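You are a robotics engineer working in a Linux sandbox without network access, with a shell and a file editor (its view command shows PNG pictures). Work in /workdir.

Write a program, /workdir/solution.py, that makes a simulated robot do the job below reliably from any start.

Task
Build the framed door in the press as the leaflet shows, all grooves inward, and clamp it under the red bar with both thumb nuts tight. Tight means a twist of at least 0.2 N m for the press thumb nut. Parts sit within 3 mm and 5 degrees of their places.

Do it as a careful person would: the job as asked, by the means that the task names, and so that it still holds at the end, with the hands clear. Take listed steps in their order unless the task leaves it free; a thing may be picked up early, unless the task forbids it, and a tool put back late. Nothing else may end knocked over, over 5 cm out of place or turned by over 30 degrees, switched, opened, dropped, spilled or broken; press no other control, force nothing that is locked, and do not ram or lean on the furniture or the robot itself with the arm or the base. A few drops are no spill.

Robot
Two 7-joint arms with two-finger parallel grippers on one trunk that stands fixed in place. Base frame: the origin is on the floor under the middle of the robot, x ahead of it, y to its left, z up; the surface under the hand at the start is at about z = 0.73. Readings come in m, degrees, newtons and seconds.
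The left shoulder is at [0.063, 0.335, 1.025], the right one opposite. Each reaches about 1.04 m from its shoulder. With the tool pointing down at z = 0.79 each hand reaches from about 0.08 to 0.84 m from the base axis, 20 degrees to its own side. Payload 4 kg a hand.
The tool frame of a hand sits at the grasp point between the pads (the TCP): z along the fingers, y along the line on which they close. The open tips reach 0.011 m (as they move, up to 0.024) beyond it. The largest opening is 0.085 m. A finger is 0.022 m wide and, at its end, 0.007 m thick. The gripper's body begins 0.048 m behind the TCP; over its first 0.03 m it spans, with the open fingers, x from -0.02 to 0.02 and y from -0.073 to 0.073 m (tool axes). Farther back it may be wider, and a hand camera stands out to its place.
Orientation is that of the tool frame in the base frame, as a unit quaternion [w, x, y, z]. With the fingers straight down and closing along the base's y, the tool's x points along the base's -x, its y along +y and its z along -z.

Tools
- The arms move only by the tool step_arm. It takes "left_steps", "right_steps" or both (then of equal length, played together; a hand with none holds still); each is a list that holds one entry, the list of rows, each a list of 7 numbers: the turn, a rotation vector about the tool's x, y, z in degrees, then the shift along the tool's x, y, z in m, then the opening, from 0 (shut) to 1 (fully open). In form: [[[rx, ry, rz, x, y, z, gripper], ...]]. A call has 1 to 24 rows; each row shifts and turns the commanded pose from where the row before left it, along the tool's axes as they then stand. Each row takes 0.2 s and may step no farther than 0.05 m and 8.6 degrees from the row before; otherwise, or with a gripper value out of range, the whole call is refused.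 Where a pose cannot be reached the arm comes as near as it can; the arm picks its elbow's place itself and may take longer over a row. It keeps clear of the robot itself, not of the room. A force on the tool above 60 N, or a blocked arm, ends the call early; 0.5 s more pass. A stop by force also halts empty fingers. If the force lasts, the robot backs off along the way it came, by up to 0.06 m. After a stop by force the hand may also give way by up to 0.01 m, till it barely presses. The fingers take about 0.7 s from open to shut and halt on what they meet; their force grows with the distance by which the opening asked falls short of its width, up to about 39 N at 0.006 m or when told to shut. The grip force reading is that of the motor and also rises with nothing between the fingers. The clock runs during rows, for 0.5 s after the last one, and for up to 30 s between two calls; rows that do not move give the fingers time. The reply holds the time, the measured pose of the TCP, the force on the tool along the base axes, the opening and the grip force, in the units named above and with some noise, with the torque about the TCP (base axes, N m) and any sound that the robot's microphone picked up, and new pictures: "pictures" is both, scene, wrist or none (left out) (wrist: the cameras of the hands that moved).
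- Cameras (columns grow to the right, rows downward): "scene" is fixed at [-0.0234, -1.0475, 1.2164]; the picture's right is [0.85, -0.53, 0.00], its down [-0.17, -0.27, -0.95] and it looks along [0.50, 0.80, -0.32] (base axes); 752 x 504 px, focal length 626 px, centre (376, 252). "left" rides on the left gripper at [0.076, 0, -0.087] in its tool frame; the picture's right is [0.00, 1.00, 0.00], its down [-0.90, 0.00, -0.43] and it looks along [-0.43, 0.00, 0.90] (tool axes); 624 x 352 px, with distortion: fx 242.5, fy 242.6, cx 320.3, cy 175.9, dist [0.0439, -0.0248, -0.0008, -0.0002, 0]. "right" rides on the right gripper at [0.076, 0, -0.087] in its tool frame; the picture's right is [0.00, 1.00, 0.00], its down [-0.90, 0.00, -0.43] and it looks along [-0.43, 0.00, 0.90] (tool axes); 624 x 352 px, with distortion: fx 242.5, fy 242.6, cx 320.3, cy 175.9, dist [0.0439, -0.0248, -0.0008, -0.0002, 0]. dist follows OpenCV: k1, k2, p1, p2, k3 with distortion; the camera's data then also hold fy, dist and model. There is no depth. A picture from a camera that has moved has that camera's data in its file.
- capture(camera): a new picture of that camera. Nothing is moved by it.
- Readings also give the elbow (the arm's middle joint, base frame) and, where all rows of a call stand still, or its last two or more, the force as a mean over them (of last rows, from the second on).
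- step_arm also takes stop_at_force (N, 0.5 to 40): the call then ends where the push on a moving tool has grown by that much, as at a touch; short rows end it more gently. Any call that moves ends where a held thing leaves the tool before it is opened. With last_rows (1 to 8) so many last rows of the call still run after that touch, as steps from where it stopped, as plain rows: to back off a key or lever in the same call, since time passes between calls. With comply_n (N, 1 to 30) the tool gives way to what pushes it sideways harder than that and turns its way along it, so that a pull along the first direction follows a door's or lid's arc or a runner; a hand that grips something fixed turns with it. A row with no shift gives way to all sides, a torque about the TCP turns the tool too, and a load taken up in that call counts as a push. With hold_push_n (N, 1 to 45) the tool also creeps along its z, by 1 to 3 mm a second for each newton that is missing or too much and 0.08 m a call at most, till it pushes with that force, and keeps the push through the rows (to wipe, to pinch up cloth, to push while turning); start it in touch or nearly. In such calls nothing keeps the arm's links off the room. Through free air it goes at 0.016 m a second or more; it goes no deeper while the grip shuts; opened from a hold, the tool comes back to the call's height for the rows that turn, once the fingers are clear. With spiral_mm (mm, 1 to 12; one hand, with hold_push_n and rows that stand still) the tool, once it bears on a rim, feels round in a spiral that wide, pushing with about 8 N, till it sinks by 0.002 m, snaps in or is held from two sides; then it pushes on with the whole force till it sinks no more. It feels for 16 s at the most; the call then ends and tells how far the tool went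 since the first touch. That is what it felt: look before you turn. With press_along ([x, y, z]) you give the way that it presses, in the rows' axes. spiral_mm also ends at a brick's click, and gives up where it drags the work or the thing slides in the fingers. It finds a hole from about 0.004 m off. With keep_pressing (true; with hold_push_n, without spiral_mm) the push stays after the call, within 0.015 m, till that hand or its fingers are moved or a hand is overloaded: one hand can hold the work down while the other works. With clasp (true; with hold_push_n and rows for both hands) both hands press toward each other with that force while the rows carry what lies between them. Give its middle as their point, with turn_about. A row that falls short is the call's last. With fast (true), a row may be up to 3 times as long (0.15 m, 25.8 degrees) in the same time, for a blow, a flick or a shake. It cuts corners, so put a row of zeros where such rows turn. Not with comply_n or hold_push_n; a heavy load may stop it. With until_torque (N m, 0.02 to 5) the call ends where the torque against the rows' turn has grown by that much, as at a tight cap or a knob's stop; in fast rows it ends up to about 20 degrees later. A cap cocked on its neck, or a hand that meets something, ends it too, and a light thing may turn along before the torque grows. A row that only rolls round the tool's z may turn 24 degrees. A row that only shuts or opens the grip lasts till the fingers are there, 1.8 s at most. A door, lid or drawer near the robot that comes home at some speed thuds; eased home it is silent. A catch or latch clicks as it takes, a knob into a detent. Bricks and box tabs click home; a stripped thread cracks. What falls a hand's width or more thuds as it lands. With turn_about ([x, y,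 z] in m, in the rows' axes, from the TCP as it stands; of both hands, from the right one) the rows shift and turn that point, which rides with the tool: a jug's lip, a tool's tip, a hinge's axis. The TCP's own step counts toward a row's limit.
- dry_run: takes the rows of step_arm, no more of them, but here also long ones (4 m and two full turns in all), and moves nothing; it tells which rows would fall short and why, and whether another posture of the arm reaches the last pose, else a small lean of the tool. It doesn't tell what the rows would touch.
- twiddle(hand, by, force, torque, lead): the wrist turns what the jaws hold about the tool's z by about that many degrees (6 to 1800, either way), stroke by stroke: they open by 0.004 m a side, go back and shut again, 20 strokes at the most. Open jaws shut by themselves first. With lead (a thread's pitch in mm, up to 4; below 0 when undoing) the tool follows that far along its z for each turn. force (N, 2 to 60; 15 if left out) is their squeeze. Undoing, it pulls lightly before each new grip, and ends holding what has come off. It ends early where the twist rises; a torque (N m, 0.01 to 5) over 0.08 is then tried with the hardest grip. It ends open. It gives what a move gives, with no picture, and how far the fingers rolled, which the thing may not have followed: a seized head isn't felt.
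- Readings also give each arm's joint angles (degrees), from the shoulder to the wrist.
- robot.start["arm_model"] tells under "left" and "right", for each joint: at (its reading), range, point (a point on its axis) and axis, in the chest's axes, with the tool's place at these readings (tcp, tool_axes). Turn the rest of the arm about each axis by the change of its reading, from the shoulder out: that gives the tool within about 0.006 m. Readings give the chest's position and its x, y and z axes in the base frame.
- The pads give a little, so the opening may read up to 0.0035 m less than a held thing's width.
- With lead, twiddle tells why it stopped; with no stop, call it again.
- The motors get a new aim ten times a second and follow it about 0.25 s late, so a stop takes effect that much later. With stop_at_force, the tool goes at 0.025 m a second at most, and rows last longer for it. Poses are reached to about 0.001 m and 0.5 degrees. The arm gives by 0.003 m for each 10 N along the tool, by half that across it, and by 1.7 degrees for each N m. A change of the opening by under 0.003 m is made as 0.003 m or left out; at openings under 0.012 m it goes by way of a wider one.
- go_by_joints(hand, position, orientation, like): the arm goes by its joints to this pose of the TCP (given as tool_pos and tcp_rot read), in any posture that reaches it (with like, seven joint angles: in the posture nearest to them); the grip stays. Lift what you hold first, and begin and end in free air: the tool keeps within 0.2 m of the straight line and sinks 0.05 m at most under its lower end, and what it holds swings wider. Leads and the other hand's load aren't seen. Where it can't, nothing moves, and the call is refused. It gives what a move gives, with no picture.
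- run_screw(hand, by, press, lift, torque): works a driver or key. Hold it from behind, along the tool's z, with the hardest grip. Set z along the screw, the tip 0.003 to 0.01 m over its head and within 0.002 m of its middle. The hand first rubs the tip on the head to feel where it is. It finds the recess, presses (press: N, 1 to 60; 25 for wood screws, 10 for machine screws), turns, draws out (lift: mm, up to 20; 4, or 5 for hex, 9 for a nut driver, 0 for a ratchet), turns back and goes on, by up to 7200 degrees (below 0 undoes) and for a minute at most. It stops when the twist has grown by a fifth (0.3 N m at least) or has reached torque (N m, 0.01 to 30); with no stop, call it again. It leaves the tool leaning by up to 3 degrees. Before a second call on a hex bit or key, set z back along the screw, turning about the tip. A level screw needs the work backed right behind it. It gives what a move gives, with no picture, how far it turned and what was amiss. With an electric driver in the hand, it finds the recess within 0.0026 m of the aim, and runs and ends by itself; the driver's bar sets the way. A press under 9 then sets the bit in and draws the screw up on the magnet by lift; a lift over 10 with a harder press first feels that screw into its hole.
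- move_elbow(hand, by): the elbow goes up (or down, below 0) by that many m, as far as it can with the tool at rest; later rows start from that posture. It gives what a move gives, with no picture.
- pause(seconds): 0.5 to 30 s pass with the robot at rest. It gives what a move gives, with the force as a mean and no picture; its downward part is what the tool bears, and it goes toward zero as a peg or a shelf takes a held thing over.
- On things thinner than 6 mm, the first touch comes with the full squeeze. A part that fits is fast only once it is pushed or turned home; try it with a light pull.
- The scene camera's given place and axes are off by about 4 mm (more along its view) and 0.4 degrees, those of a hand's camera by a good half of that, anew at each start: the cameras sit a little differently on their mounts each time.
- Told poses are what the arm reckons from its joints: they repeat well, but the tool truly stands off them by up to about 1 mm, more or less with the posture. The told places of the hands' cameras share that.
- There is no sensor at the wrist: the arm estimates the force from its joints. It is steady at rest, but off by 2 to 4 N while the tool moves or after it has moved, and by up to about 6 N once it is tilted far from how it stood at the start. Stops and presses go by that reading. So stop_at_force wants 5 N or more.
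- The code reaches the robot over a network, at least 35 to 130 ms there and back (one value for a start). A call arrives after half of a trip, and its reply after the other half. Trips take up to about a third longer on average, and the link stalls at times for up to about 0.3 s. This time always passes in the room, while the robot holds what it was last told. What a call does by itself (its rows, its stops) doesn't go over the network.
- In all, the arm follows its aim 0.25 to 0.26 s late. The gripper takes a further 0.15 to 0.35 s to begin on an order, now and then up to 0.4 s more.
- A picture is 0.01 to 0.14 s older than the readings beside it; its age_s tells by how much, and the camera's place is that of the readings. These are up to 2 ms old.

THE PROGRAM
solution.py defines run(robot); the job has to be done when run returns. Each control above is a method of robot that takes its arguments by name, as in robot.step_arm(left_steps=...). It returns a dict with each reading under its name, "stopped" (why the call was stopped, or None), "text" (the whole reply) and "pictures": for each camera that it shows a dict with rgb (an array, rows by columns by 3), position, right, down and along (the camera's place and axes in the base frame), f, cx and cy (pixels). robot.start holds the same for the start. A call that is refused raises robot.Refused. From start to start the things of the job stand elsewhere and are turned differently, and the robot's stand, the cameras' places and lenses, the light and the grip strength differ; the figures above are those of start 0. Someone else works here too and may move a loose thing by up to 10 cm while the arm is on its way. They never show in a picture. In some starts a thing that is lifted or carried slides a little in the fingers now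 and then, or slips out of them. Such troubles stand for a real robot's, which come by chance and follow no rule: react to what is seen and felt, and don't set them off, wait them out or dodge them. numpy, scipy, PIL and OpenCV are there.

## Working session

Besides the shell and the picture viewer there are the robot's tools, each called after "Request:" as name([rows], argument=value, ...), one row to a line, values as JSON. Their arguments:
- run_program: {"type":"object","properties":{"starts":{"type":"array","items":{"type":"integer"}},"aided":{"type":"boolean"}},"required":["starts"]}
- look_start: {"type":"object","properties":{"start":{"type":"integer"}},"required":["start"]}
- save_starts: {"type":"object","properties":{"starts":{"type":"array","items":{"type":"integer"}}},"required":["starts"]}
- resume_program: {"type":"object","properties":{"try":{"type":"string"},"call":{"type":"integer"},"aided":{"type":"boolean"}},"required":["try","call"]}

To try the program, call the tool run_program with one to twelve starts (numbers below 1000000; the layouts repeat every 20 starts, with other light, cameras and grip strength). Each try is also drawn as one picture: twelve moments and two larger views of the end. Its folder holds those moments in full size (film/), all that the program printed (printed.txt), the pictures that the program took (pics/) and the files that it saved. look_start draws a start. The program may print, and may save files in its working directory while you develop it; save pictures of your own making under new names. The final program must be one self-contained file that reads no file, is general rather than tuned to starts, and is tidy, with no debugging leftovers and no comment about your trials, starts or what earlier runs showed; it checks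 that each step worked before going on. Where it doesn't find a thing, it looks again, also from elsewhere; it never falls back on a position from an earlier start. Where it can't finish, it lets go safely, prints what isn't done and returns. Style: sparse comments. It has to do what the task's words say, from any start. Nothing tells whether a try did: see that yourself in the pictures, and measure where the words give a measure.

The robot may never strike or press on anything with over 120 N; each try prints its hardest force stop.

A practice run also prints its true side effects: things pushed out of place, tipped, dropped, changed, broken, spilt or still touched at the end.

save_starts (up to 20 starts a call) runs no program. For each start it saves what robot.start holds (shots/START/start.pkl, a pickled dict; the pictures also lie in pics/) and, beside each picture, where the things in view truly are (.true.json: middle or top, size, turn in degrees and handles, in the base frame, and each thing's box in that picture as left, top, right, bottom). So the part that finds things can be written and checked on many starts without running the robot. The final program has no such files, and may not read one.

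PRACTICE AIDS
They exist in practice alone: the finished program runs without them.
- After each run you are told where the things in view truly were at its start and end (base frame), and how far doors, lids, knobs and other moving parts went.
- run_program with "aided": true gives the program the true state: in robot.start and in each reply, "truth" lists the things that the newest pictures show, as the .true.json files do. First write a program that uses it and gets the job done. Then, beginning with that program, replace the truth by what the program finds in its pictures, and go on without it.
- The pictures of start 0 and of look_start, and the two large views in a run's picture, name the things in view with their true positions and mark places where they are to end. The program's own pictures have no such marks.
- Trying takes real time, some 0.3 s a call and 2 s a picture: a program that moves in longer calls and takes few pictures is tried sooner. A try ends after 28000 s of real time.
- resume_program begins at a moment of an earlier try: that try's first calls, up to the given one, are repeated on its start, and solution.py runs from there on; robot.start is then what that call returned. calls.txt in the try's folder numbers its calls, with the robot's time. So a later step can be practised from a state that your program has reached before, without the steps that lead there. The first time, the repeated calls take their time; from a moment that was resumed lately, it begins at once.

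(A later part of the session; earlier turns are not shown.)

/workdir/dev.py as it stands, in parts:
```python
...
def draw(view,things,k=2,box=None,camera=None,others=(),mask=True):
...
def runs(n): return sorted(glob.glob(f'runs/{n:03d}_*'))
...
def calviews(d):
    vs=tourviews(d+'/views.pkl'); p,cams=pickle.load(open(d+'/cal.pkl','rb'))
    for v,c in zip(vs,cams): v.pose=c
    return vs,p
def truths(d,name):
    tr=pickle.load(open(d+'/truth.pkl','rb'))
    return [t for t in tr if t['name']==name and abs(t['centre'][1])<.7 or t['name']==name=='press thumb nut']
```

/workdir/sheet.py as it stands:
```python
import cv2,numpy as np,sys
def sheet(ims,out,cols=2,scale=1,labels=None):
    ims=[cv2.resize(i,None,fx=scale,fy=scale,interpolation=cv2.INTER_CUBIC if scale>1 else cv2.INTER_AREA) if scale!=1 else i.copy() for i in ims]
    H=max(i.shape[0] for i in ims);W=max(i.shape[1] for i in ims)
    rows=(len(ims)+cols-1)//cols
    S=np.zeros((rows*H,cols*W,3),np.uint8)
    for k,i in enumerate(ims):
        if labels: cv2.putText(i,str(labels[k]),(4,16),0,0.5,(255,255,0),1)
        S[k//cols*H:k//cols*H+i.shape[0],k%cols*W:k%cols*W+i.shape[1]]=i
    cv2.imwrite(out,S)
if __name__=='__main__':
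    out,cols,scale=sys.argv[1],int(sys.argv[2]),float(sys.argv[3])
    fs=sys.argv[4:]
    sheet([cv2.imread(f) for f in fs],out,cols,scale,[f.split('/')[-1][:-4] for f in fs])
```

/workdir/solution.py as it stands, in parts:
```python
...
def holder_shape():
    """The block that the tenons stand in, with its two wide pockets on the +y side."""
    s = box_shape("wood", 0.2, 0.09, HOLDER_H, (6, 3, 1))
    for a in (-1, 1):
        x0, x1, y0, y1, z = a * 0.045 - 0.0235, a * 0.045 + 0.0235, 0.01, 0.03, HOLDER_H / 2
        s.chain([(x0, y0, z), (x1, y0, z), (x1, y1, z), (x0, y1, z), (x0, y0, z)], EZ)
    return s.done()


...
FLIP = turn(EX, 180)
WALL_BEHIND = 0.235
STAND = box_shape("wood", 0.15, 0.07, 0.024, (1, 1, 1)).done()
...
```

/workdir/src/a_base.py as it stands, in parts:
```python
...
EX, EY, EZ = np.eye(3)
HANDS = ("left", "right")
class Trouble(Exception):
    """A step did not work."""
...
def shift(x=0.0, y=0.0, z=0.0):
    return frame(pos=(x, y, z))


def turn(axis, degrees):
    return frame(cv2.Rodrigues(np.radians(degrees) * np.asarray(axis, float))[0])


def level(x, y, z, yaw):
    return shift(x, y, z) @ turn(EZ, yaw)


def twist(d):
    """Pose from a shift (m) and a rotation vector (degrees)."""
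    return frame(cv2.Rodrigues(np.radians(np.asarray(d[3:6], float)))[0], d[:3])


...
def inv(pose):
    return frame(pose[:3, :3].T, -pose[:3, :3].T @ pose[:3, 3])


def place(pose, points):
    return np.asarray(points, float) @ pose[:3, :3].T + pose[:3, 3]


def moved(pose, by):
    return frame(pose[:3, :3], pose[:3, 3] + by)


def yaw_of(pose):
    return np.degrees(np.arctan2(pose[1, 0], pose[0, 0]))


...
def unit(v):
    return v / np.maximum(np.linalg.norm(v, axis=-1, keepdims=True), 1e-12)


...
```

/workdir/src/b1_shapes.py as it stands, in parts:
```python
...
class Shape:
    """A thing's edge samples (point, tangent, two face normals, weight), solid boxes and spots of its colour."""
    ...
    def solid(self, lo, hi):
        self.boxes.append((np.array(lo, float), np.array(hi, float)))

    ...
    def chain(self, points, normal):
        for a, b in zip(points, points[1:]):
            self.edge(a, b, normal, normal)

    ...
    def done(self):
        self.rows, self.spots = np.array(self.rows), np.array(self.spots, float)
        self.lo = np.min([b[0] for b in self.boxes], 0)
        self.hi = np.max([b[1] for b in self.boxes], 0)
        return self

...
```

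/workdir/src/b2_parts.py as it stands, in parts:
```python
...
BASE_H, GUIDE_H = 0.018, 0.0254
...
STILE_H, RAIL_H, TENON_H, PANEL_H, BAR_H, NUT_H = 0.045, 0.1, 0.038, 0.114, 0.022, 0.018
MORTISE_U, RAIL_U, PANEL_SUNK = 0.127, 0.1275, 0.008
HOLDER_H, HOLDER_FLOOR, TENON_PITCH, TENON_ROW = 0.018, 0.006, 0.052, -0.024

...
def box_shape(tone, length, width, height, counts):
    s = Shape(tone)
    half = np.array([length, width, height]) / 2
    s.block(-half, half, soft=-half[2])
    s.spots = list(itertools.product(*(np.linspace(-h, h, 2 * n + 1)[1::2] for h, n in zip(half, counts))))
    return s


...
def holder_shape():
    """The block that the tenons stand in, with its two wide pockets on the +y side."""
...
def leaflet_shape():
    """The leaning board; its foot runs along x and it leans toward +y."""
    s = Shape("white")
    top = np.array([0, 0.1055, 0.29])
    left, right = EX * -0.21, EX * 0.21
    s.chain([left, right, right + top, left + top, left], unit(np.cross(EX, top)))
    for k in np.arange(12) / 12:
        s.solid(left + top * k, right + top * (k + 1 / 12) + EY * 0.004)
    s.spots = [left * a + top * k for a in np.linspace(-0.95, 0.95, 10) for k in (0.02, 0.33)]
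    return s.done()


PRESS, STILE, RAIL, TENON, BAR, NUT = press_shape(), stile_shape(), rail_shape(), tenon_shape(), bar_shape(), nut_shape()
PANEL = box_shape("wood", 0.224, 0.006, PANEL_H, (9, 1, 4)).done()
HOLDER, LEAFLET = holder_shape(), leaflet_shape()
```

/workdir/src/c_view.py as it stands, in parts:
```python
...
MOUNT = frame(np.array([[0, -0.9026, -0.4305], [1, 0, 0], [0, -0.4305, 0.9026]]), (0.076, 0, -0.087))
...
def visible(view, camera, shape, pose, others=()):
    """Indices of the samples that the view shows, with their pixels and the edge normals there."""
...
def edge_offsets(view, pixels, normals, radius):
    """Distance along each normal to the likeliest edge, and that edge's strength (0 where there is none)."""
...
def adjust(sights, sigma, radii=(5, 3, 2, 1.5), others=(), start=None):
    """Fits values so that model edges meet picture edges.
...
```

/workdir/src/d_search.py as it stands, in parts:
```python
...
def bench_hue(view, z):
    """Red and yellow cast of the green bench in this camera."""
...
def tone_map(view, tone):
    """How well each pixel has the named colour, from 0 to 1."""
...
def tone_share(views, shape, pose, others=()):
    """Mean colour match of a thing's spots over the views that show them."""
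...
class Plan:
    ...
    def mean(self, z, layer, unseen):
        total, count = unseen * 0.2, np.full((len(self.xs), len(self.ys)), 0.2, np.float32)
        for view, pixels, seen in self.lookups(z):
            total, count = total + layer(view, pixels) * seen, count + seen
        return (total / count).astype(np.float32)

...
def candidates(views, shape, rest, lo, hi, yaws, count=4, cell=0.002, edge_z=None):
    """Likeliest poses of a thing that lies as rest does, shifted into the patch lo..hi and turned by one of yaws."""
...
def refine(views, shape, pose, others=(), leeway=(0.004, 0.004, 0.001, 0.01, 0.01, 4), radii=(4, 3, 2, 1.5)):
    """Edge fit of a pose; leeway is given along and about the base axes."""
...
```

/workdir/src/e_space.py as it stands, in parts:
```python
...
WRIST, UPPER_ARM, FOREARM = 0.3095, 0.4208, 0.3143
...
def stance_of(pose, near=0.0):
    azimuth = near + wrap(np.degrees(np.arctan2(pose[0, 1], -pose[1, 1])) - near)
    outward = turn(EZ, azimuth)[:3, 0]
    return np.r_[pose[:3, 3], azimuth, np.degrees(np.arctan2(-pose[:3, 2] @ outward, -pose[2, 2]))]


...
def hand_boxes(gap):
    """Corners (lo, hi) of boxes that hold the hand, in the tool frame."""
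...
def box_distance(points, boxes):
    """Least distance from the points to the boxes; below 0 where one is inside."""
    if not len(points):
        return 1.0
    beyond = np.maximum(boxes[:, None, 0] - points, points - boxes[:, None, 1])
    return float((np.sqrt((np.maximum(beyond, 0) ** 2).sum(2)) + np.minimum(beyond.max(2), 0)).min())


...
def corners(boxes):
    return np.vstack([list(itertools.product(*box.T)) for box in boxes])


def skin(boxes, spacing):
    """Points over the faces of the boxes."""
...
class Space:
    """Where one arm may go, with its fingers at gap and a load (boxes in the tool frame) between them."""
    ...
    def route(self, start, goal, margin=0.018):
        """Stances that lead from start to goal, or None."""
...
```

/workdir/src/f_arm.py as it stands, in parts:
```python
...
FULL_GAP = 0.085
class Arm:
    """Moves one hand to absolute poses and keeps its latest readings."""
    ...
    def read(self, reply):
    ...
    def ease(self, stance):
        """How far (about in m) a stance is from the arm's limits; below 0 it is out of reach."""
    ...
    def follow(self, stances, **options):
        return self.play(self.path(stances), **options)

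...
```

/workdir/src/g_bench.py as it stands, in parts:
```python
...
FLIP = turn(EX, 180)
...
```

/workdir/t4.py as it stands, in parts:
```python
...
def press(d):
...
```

View /workdir/v/a.png

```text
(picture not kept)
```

```bash
cd /workdir; sed -i 's/a \* 0.045 + 0.0235, 0.01, 0.03, HOLDER_H/a * 0.045 + 0.0235, 0.0135, 0.0335, HOLDER_H/' src/b2_parts.py; sed -i 's/^WALL_BEHIND = 0.235/WALL_BEHIND = 0.32/' src/g_bench.py
ls runs/006_start20 runs/006_start20/pics | head -50; cat runs/006_start20/calls.txt | cut -c1-150 | head -8; df -h /workdir | tail -1
python - <<'E'
import pickle
s=pickle.load(open('/workdir/shots/0/start.pkl','rb'))
for h in ('left','right'): print(s['arm_model'][h]['range'],s['arm_model'][h]['at'])
E
cat > t10.py <<'E'
exec(open('dev.py').read())
import collections
E=collections.defaultdict(list)
for d in runs(6):
    vs,p=calviews(d)
    for shape,name in ((STILE,'door stile'),(RAIL,'door rail'),(BAR,'clamp bar'),(NUT,'press thumb nut'),(PANEL,'centre panel'),(HOLDER,'rail holder'),(TENON,'loose tenon')):
        for t in truths(d,name):
            c=level(*t['centre'],t['yaw'])@(FLIP if t['tilt']>90 else np.eye(4))
            c[2,3]=np.mean(t['foot_top_z']) if name!='door stile' else .7525
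            q,fit=refine(vs,shape,c,[(PRESS,p)])
            E[name+('v' if t['tilt']>90 else '')].append([*(q[:3,3]-c[:3,3])*1e3,fit.share])
    E['press'].append([0,0,(p[2,3]-.748)*1e3,0])
for k,e in E.items(): print(k,np.mean(e,0).round(2),np.std(e,0).round(2))
E
python t10.py
```

```text
runs/006_start20:
cal.pkl
calls.txt
film
film.png
pics
printed.txt
solution.py
truth.pkl
views.pkl

runs/006_start20/pics:
000_left.json
000_left.png
000_right.json
000_right.png
000_scene.json
000_scene.png
002_left.json
002_left.png
004_left.json
004_left.png
005_left.json
005_left.png
007_left.json
007_left.png
008_left.json
008_left.png
010_left.json
010_left.png
013_right.json
013_right.png
014_right.json
014_right.png
016_right.json
016_right.png
017_right.json
017_right.png
019_right.json
019_right.png
020_right.json
020_right.png
1 4.1 s step_arm
2 5.9 s step_arm
3 8.3 s step_arm
4 11.1 s step_arm
5 14.7 s step_arm
6 17.0 s step_arm
7 20.4 s step_arm
8 25.7 s step_arm
/dev/vda        252G  1.8G   80G   3% /
[[-175.0, 175.0], [-126.0, 126.0], [-175.0, 175.0], [2.0, 145.0], [-175.0, 175.0], [-117.0, 117.0], [-175.0, 175.0]] [33.09, 6.19, -1.12, 73.04, 0.12, 100.77, 145.86]
[[-175.0, 175.0], [-126.0, 126.0], [-175.0, 175.0], [2.0, 145.0], [-175.0, 175.0], [-117.0, 117.0], [-175.0, 175.0]] [-10.11, 15.98, -44.2, 83.86, 11.12, 84.49, 146.07]
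door stile [-0.01 -0.05 -0.02  0.95] [0.56 0.45 0.48 0.03]
door stilev [ 0.1  -0.23  0.22  0.95] [0.39 0.36 0.85 0.02]
door rail [-0.1  -0.11  0.01  0.91] [0.57 0.49 0.53 0.04]
clamp bar [-0.25  0.04 -0.15  0.94] [0.46 0.46 0.7  0.04]
press thumb nut [-0.11 -0.   -0.81  0.83] [0.49 0.57 0.74 0.02]
centre panel [-0.1  -0.11 -1.55  0.79] [0.39 0.56 1.1  0.04]
rail holder [ 0.09 -0.15 -0.08  0.95] [0.63 0.54 0.42 0.04]
loose tenon [ 0.03 -0.05  0.57  0.72] [0.47 0.59 0.79 0.03]
press [ 0.    0.   -0.68  0.  ] [0.   0.   0.58 0.  ]
```

```bash
cd /workdir; python - <<'E'
import re
s=open('src/b2_parts.py').read()
s=s.replace("HOLDER, LEAFLET = holder_shape(), leaflet_shape()","STAND = box_shape(\"wood\", 0.15, 0.07, STAND_H, (6, 2, 1)).done()\nHOLDER, LEAFLET = holder_shape(), leaflet_shape()")
s=s.replace("HOLDER_H, HOLDER_FLOOR, TENON_PITCH, TENON_ROW = 0.018, 0.006, 0.052, -0.024","HOLDER_H, STAND_H, SLOT_FLOOR = 0.018, 0.024, 0.006")
open('src/b2_parts.py','w').write(s)
E
cat > src/g_bench.py <<'E'


# ---------------------------------------------------------------- the bench

FLIP = turn(EX, 180)
WALL_BEHIND = 0.32
# Name: shape, how it rests on the bench, how many, turns to try, share of its edges that must show.
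KIT = {
    "leaflet": (LEAFLET, shift(), 1, np.arange(-115, -65, 1.5), 0.5),
    "holder": (HOLDER, shift(z=HOLDER_H / 2), 1, np.arange(0, 360, 3), 0.72),
    "bar": (BAR, shift(z=BAR_H / 2), 1, np.arange(0, 180, 1), 0.72),
    "lower stile": (STILE, shift(z=STILE_H / 2), 1, np.arange(0, 180, 1.5), 0.77),
    "upper stile": (STILE, shift(z=STILE_H / 2) @ FLIP, 1, np.arange(0, 180, 1.5), 0.72),
    "panel": (PANEL, shift(z=SLOT_FLOOR + PANEL_H / 2), 1, np.arange(0, 180, 1.5), 0.6),
    "rail": (RAIL, shift(z=RAIL_H / 2), 2, np.arange(0, 360, 7.5), 0.68),
    "tenon": (TENON, shift(z=SLOT_FLOOR + TENON_H / 2), 4, np.arange(0, 180, 15), 0.6),
    "nut": (NUT, shift(z=NUT_H / 2), 2, [0], 0.62),
}


class Thing:
    def __init__(self, name, shape, pose):
        self.name, self.shape, self.pose = name, shape, pose
        self.fixed = name in ("press", "stand")
        boxes = list(shape.boxes) if shape in (PRESS, LEAFLET) else [(shape.lo, shape.hi)]
        boxes += [(a[0] - (r, r, 0.01), a[-1] + (r, r, 0.004 + 0.9 * r)) for a, r in shape.rods if shape is PRESS]
        self.skin = skin(boxes, 0.014 if shape is LEAFLET else 0.008)

    def overlaps(self, other):
        if {self.name, other.name} in ({"tenon", "holder"}, {"panel", "stand"}):
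            return False
        return min(box_distance(place(inv(b.pose) @ a.pose, a.skin), np.array(b.shape.boxes))
                   for a, b in ((self, other), (other, self))) < -0.0025


class Bench:
    """Both arms and all that is known about the things before them."""

    def __init__(self, robot):
        self.robot = robot
        self.arms = [Arm(robot, name) for name in HANDS]
        self.things, self.views = [], []
        self.z = 0.73
        self.press = None

    def other(self, arm):
        return self.arms[arm is self.arms[0]]

    def loose(self, name):
        return [t for t in self.things if t.name == name and not t.fixed]

    def solids(self, *without):
        return [(t.shape, t.pose) for t in self.things if t not in without]

    def space(self, arm, gap=None, load=None, grip=None, without=(), alone=False):
        """Free space for an arm; load is a thing held at grip. With alone, the other hand doesn't count."""
        points = [place(t.pose, t.skin) for t in self.things if t is not load and t not in without]
        if not alone:
            other = self.other(arm)
            shank = [((-0.04, -0.04, -WRIST - 0.04), (0.04, 0.04, -0.1))]
            points.append(place(other.tool, skin([*hand_boxes(other.gap), *np.array(shank)], 0.025)))
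        boxes = []
        if load is not None:
            size = load.shape.hi - load.shape.lo
            cuts = np.linspace(0, 1, int(size.max() / 0.03) + 2)
            axis = np.eye(3)[np.argmax(size)] * size
            for a, b in zip(cuts, cuts[1:]):
                piece = place(grip, corners([np.array([load.shape.lo + a * axis, load.shape.hi - (1 - b) * axis])]))
                boxes.append((piece.min(0), piece.max(0)))
        wall = self.press.pose[0, 3] + WALL_BEHIND if self.press else 0.75
        return Space(arm, np.vstack([np.zeros((0, 3)), *points]), self.z, wall, arm.opening if gap is None else gap, boxes)

    def go(self, arm, stance, load=None, grip=None, **options):
        """Takes a hand to a stance by a free way."""
        way = self.space(arm, load=load, grip=grip).route(stance_of(arm.aim, arm.stance[3]), stance)
        if way is None:
            raise Trouble("no free way for the %s hand" % arm.name)
        if arm.follow(way, **options):
            raise Trouble("the %s hand was stopped: %s" % (arm.name, arm.stopped))
        if np.linalg.norm(arm.tool[:3, 3] - stance[:3]) > 0.006:
            raise Trouble("the %s hand fell short" % arm.name)

    def park(self, arm):
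        stance = np.array([0.36, arm.side * 0.52, self.z + 0.42, 180 + arm.side * 90, 0])
        if np.linalg.norm(arm.stance[:3] - stance[:3]) > 0.02:
            self.go(arm, stance)

    def tour(self, arm, variant=0):
        """Pictures of this arm's half of the bench and of the press, from high up and from several sides."""
        x, y = self.press.pose[:2, 3]
        rng, views = np.random.default_rng(variant), []
        self.park(self.other(arm))
        arm.opening = FULL_GAP
        for dx, dy, dz, spin, lean in ((-0.14, 0.24, 0.35, 0, 0), (-0.02, 0.42, 0.37, 25, 0), (-0.08, 0.16, 0.35, 90, 0),
                                       (-0.02, 0.22, 0.35, 180, -25), (-0.05, 0.0, 0.32, 180, -35), (-0.06, 0.14, 0.33, 250, 10)):
            stance = np.array([x + dx, y + arm.side * dy, self.z + dz, 180 + arm.side * spin, lean])
            if variant:
                stance += rng.uniform(-1, 1, 5) * (0.08, 0.1, 0, 0, 8)
            for _ in range(30):
                if arm.ease(stance) > 0.02:
                    break
                stance[:2] += 0.1 * ((0.42, arm.side * 0.25) - stance[:2])
            self.go(arm, stance, look=True)
            views.append(arm.view)
        return views

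    def find_press(self):
        for arm in self.arms:
            arm.cast = arm.view.cast = bench_hue(arm.view, self.z)
        views = [arm.view for arm in self.arms]
        for y in (-0.1, 0.15, -0.3, None):
            for pose in candidates(views, PRESS, shift(z=self.z + BASE_H), (0.35, -0.4), (0.8, 0.25),
                                   np.arange(70, 110, 1.5), 2, edge_z=self.z + BASE_H + GUIDE_H):
                pose, fit = refine(views, PRESS, pose, leeway=(0.004, 0.004, 0.001, 0.01, 0.01, 3))
                if fit.share > 0.4 and fit.matched.sum() > 300:
                    self.press = Thing("press", PRESS, pose)
                    self.things.append(self.press)
                    return
            if y is not None:
                arm = self.arms[y < 0]
                self.park(self.other(arm))
                self.go(arm, np.array([0.45, y, self.z + 0.38, 180, 0]), look=True)
                views.append(arm.view)
        raise Trouble("the press is not to be seen")

    def calibrate(self, views):
        """Finds how each camera sits on its hand, and how far each hand stands off its reading."""
        def sights(x):
            pose = moved(self.press.pose @ turn(EZ, x[3]), x[:3])
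            own = dict(zip(HANDS, np.split(x[4:], 2)))
            return [(v, moved(v.tool, own[v.name][6:]) @ MOUNT @ twist(own[v.name][:6]), PRESS, pose) for v in views]

        fit = adjust(sights, [0.004, 0.004, 0.001, 1] + ([0.003] * 3 + [0.3] * 3 + [0.0007] * 3) * 2, (5, 3, 2, 1.5, 1.5))
        if fit.share < 0.55:
            raise Trouble("the cameras don't agree on the press")
        for view, view.pose, _, pose in sights(fit.values):
            pass
        self.press.pose, self.z = pose, pose[2, 3] - BASE_H
        for arm, own in zip(self.arms, np.split(fit.values[4:], 2)):
            arm.camera_error, arm.offset = twist(own[:6]), own[6:]
            arm.tool, arm.aim = moved(arm.tool, arm.offset), moved(arm.aim, arm.offset)

    def recognise(self, name, pose, views, need):
        """The thing, if the views show one at about this pose and no other is there."""
        shape = KIT[name][0]
        leeway = (0.006, 0.006, 0.001, 0.01, 0.01, 4) if shape is LEAFLET else (0.004, 0.004, 0.0004, 0.01, 0.01, 4)
        pose, fit = refine(views, shape, pose, self.solids(), leeway)
        thing = Thing(name, shape, pose)
        thing.score = fit.share * tone_share(views, shape, pose, self.solids())
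        good = fit.share > need and thing.score > 0.8 * need and fit.matched.sum() > 100
        return thing if good and not any(thing.overlaps(t) for t in self.things) else None

    def find_kit(self, views):
        """Finds all loose things anew; returns the names of those that are missing."""
        before, missing = self.things, []
        self.things = [t for t in before if t.fixed]
        x, y = self.press.pose[:2, 3]
        for name, (shape, rest, count, yaws, need) in KIT.items():
            count -= sum(t.name == name and t.fixed for t in before)
            poses = [t.pose for t in before if t.name == name and not t.fixed]
            if count:
                poses += candidates(views, shape, shift(z=self.z) @ rest, (x - 0.26, y - 0.72), (x + 0.3, y + 0.72), yaws,
                                    count + 3, 0.004 if shape is LEAFLET else 0.002, self.z if shape is LEAFLET else None)
            found = [t for t in (self.recognise(name, pose, views, need) for pose in poses) if t]
            for thing in sorted(found, key=lambda t: -t.score):
                if count and not any(thing.overlaps(t) for t in self.things):
                    self.things.append(thing)
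                    count -= 1
            missing += [name] * count
        for panel in self.loose("panel"):
            self.things = [t for t in self.things if t.name != "stand"]
            self.things.append(Thing("stand", STAND, level(*panel.pose[:2, 3], self.z + STAND_H / 2, yaw_of(panel.pose))))
        return missing

    def survey(self):
        """Looks over the whole bench, again and from elsewhere while something is missing."""
        first, self.views = not self.views, []
        for variant in range(3):
            arms = sorted(self.arms, key=lambda a: -abs(a.stance[1] - a.side * 0.52))
            self.views += [view for arm in arms for view in self.tour(arm, variant)]
            if first and not variant:
                self.calibrate(self.views)
            missing = self.find_kit(self.views)
            if not missing:
                break
        return missing
E
cat > t10.py <<'E'
exec(open('dev.py').read())
NAMES={'lower stile':'door stile','upper stile':'door stile','rail':'door rail','bar':'clamp bar','nut':'press thumb nut','panel':'centre panel','holder':'rail holder','tenon':'loose tenon','leaflet':'leaflet'}
for d in runs(int(sys.argv[1]))[int(sys.argv[2])::2]:
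    vs,p=calviews(d); t=time.time()
    b=Bench.__new__(Bench); b.z=p[2,3]-BASE_H; b.press=Thing('press',PRESS,p); b.things=[b.press]
    miss=b.find_kit(vs[2:]); out=[]
    for q in b.things:
        if q.name in NAMES:
            c=q.pose[:3,3] if q.name!='leaflet' else place(q.pose,(0,.068,.145))
            T=truths(d,NAMES[q.name]); 
            out.append(f"{q.name[:3]} {min([np.linalg.norm(c-t['centre']) for t in T]+[9])*1e3:.0f}/{q.score:.2f}")
    print(d[-2:],round(time.time()-t,1),miss,*out)
    pickle.dump([(t.name,t.pose) for t in b.things],open(d+'/things.pkl','wb'))
E
python t10.py 6 0 > o1.txt 2>&1 & python t10.py 6 1 > o2.txt 2>&1; wait; cat o1.txt o2.txt
```

```text
20 12.5 ['leaflet'] hol 0/0.97 bar 1/0.93 low 1/0.97 upp 0/0.97 pan 2/0.81 rai 1/0.94 rai 1/0.89 ten 1/0.79 ten 1/0.76 ten 1/0.74 ten 1/0.71 nut 1/0.87 nut 1/0.83
22 13.4 [] lea 546/0.53 hol 0/0.98 bar 1/0.97 low 1/0.98 upp 0/0.97 pan 2/0.84 rai 1/0.94 rai 1/0.93 ten 1/0.83 ten 0/0.83 ten 1/0.82 ten 1/0.73 nut 1/0.86 nut 1/0.72
24 13.5 [] lea 4/0.80 hol 1/0.98 bar 1/0.97 low 1/0.95 upp 1/0.93 pan 3/0.79 rai 1/0.95 rai 1/0.90 ten 1/0.80 ten 1/0.79 ten 1/0.77 ten 2/0.77 nut 1/0.86 nut 2/0.84
26 12.3 ['leaflet'] hol 1/0.98 bar 0/0.96 low 1/0.94 upp 1/0.89 pan 1/0.81 rai 1/0.85 rai 0/0.76 ten 1/0.78 ten 1/0.77 ten 0/0.76 ten 1/0.73 nut 1/0.81 nut 1/0.76
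28 13.3 [] lea 4/0.78 hol 2/0.82 bar 2/0.90 low 2/0.89 upp 3/0.92 pan 2/0.71 rai 2/0.85 rai 2/0.84 ten 2/0.72 ten 1/0.71 ten 2/0.69 ten 1/0.66 nut 2/0.80 nut 2/0.74
21 13.4 [] lea 12/0.82 hol 1/0.96 bar 1/0.96 low 1/0.97 upp 0/0.96 pan 2/0.81 rai 1/0.95 rai 1/0.89 ten 0/0.82 ten 1/0.80 ten 1/0.79 ten 1/0.75 nut 1/0.84 nut 1/0.83
23 13.4 [] lea 6/0.75 hol 1/0.98 bar 1/0.95 low 1/0.94 upp 1/0.86 pan 1/0.78 rai 1/0.93 rai 1/0.92 ten 1/0.79 ten 2/0.76 ten 1/0.74 ten 1/0.71 nut 0/0.66 nut 1/0.65
25 13.1 [] lea 689/0.59 hol 1/0.90 bar 0/0.92 low 1/0.96 upp 1/0.98 pan 1/0.74 rai 1/0.95 rai 1/0.93 ten 1/0.78 ten 1/0.76 ten 1/0.74 ten 1/0.71 nut 1/0.83 nut 1/0.82
27 12.3 ['leaflet'] hol 1/0.96 bar 1/0.84 low 1/0.92 upp 1/0.89 pan 2/0.78 rai 1/0.94 rai 1/0.87 ten 1/0.75 ten 1/0.74 ten 2/0.74 ten 1/0.74 nut 2/0.82 nut 2/0.74
29 12.1 ['leaflet'] hol 1/0.95 bar 1/0.99 low 1/0.99 upp 1/0.96 pan 1/0.85 rai 1/0.95 rai 1/0.91 ten 1/0.81 ten 1/0.80 ten 1/0.74 ten 1/0.74 nut 1/0.80 nut 1/0.74
```

```bash
cd /workdir; cat > t11.py <<'E'
exec(open('dev.py').read())
ims=[]
for k in (0,6,9):
    d=runs(6)[k]; vs,p=calviews(d); z=p[2,3]-BASE_H; x,y=p[:2,3]
    T=truths(d,'leaflet')
    cs=candidates(vs[2:],LEAFLET,shift(z=z),(x-.26,y-.72),(x+.3,y+.72),np.arange(-115,-65,1.5),4,.004,z)
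    print([(c[:2,3].round(3),round(yaw_of(c))) for c in cs],T[:1])
    L=level(*T[0]['centre'][:2],z,T[0]['yaw'])@shift(y=-.068) if T else cs[0]
    q,f=refine(vs[2:],LEAFLET,L,[(PRESS,p)],(0.006, 0.006, 0.001, 0.01, 0.01, 4)); print(L[:2,3],q[:2,3],f.share,tone_share(vs[2:],LEAFLET,q))
    for i in (3,5):
        ims+=[draw(vs[i],[(LEAFLET,q)],1),cv2.cvtColor((tone_map(vs[i],'white')*255).astype(np.uint8),8)]
sheet(ims,'v/a.png',4,.7)
E
python t11.py
```

```text
[(array([ 0.707, -0.32 ]), -90), (array([ 0.711, -0.4  ]), -90), (array([ 0.707, -0.276]), -90), (array([ 0.711, -0.568]), -90)] [{'name': 'leaflet', 'centre': [0.626, 0.215, 0.875], 'size': [0.42, 0.136, 0.29], 'yaw': -90.0, 'tilt': 0, 'foot_top_z': [0.73, 1.02]}]
[0.558 0.215] [0.5583 0.217 ] 0.7644991212653779 0.9309678
[(array([ 0.807, -0.26 ]), -90), (array([ 0.807, -0.304]), -90), (array([ 0.807, -0.348]), -90), (array([ 0.807, -0.212]), -90)] [{'name': 'leaflet', 'centre': [0.701, 0.256, 0.875], 'size': [0.42, 0.136, 0.29], 'yaw': -82.0, 'tilt': 0, 'foot_top_z': [0.73, 1.02]}]
[0.6337 0.2465] [0.634  0.2481] 0.7463884430176565 0.9966273
[(array([ 0.857, -0.265]), -90), (array([ 0.857, -0.285]), -90), (array([ 0.857, -0.333]), -90), (array([ 0.857, -0.209]), -90)] [{'name': 'leaflet', 'centre': [0.771, 0.265, 0.875], 'size': [0.42, 0.136, 0.29], 'yaw': -90.0, 'tilt': 0, 'foot_top_z': [0.73, 1.02]}]
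[0.703 0.265] [0.704  0.2677] 0.7688172043010753 0.9359974
```

View /workdir/v/a.png

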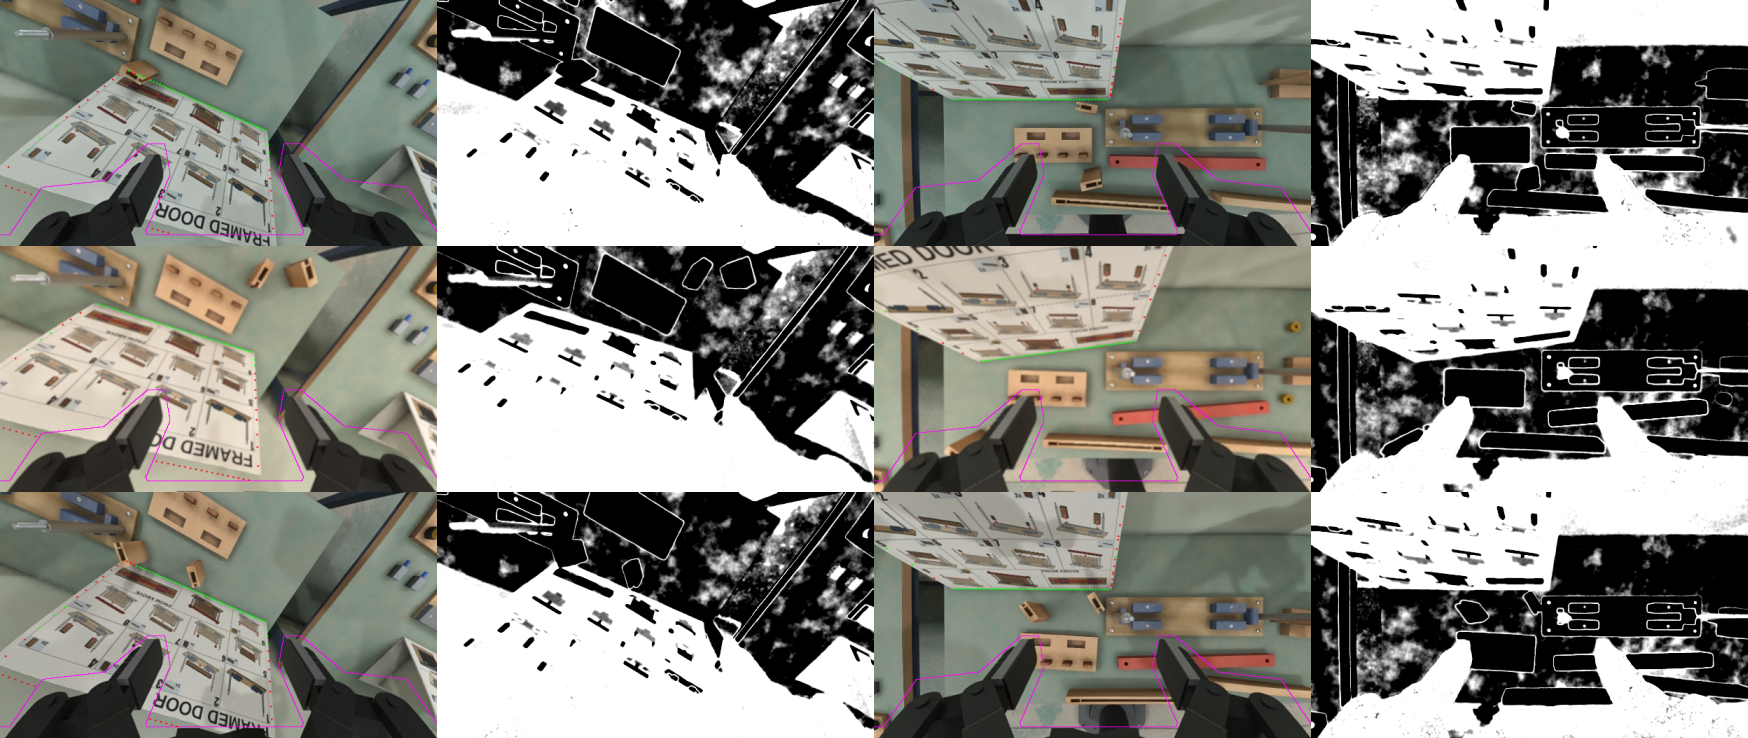

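```bash
cd /workdir; sed -i 's/^WALL_BEHIND = 0.32/WALL_BEHIND = 0.222/' src/g_bench.py; cat > t11.py <<'E'
exec(open('dev.py').read())
def lshape(w,ty,tz,bz):
    s=Shape('white'); top=np.array([0,ty,tz]); l,r=np.array([-w,0,bz]),np.array([w,0,bz]); top=top-(0,0,bz)
    s.chain([l,r,r+top,l+top,l],unit(np.cross(EX,top))); s.solid((0,0,0),(1e-3,1e-3,1e-3)); s.spots=[(0,0,0)]; return s.done()
D=[]
for k in (0,6,9,4):
    d=runs(6)[k]; vs,p=calviews(d); z=p[2,3]-BASE_H
    T=truths(d,'leaflet'); D.append((vs[2:],level(*T[0]['centre'][:2],z,T[0]['yaw'])@shift(y=-.068)))
res=[]
for w in (.204,.206,.208,.21):
  for ty in (.095,.1,.105,.11):
    for tz in (.27,.275,.28,.285,.29):
        s=lshape(w,ty,tz,0); sc=0
        for vs,L in D:
            for v in vs:
                i,px,n,_=visible(v,v.pose,s,L); o,st=edge_offsets(v,px,n,4); sc+=((st>8)*np.exp(-o**2/4)).sum()
        res.append((round(sc),w,ty,tz))
print(sorted(res)[::-1][:8])
E
python t11.py
```

```text
[(2464, 0.21, 0.095, 0.29), (2294, 0.21, 0.095, 0.285), (2211, 0.21, 0.095, 0.28), (2129, 0.21, 0.095, 0.275), (2120, 0.208, 0.095, 0.29), (2103, 0.206, 0.105, 0.285), (2096, 0.21, 0.1, 0.29), (2093, 0.208, 0.095, 0.275)]
```

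```bash
cd /workdir; sed -i 's/for w in (.204,.206,.208,.21)/for w in (.209,.21,.211)/; s/for ty in (.095,.1,.105,.11)/for ty in (.085,.088,.091,.094,.096)/; s/for tz in (.27,.275,.28,.285,.29)/for tz in (.285,.288,.29,.293)/' t11.py; python t11.py
python - <<'E'
s=open('/workdir/src/b2_parts.py').read()
s=s.replace("top = np.array([0, 0.1055, 0.29])","top = np.array([0, 0.094, 0.289])")
open('/workdir/src/b2_parts.py','w').write(s)
s=open('/workdir/src/g_bench.py').read()
s=s.replace("""                poses += candidates(views, shape, shift(z=self.z) @ rest, (x - 0.26, y - 0.72), (x + 0.3, y + 0.72), yaws,
                                    count + 3, 0.004 if shape is LEAFLET else 0.002, self.z if shape is LEAFLET else None)""",
"""                depth, cell, edge_z = (0.12, 0.004, self.z) if shape is LEAFLET else (0.0, 0.002, None)
                poses += candidates(views, shape, shift(z=self.z) @ rest, (x - 0.26, y - 0.72),
                                    (x + WALL_BEHIND - depth, y + 0.72), yaws, count + 3, cell, edge_z)""")
open('/workdir/src/g_bench.py','w').write(s)
E
python t10.py 6 0 > o1.txt 2>&1 & python t10.py 6 1 > o2.txt 2>&1; wait; cat o1.txt o2.txt | cut -c1-50
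```

```text
[(2556, 0.21, 0.091, 0.293), (2501, 0.21, 0.091, 0.285), (2500, 0.211, 0.091, 0.293), (2499, 0.21, 0.088, 0.285), (2494, 0.21, 0.094, 0.293), (2491, 0.21, 0.091, 0.29), (2490, 0.21, 0.091, 0.288), (2488, 0.21, 0.088, 0.288)]
20 11.2 [] lea 1/0.83 hol 0/0.97 bar 1/0.93 low 1/
22 10.4 [] lea 1/0.87 hol 0/0.98 bar 1/0.97 low 1/
24 11.4 [] lea 1/0.91 hol 1/0.98 bar 1/0.97 low 1/
26 10.7 [] lea 11/0.85 hol 1/0.98 bar 0/0.96 low 1
28 10.8 [] lea 4/0.93 hol 2/0.82 bar 2/0.90 low 2/
21 12.1 [] lea 11/0.93 hol 1/0.96 bar 1/0.96 low 1
23 10.7 [] lea 3/0.82 hol 1/0.98 bar 1/0.95 low 1/
25 10.9 [] lea 9/0.85 hol 1/0.90 bar 0/0.92 low 1/
27 10.9 [] lea 2/0.92 hol 1/0.96 bar 1/0.84 low 1/
29 10.5 [] lea 10/0.81 hol 1/0.95 bar 1/0.99 low 1
```

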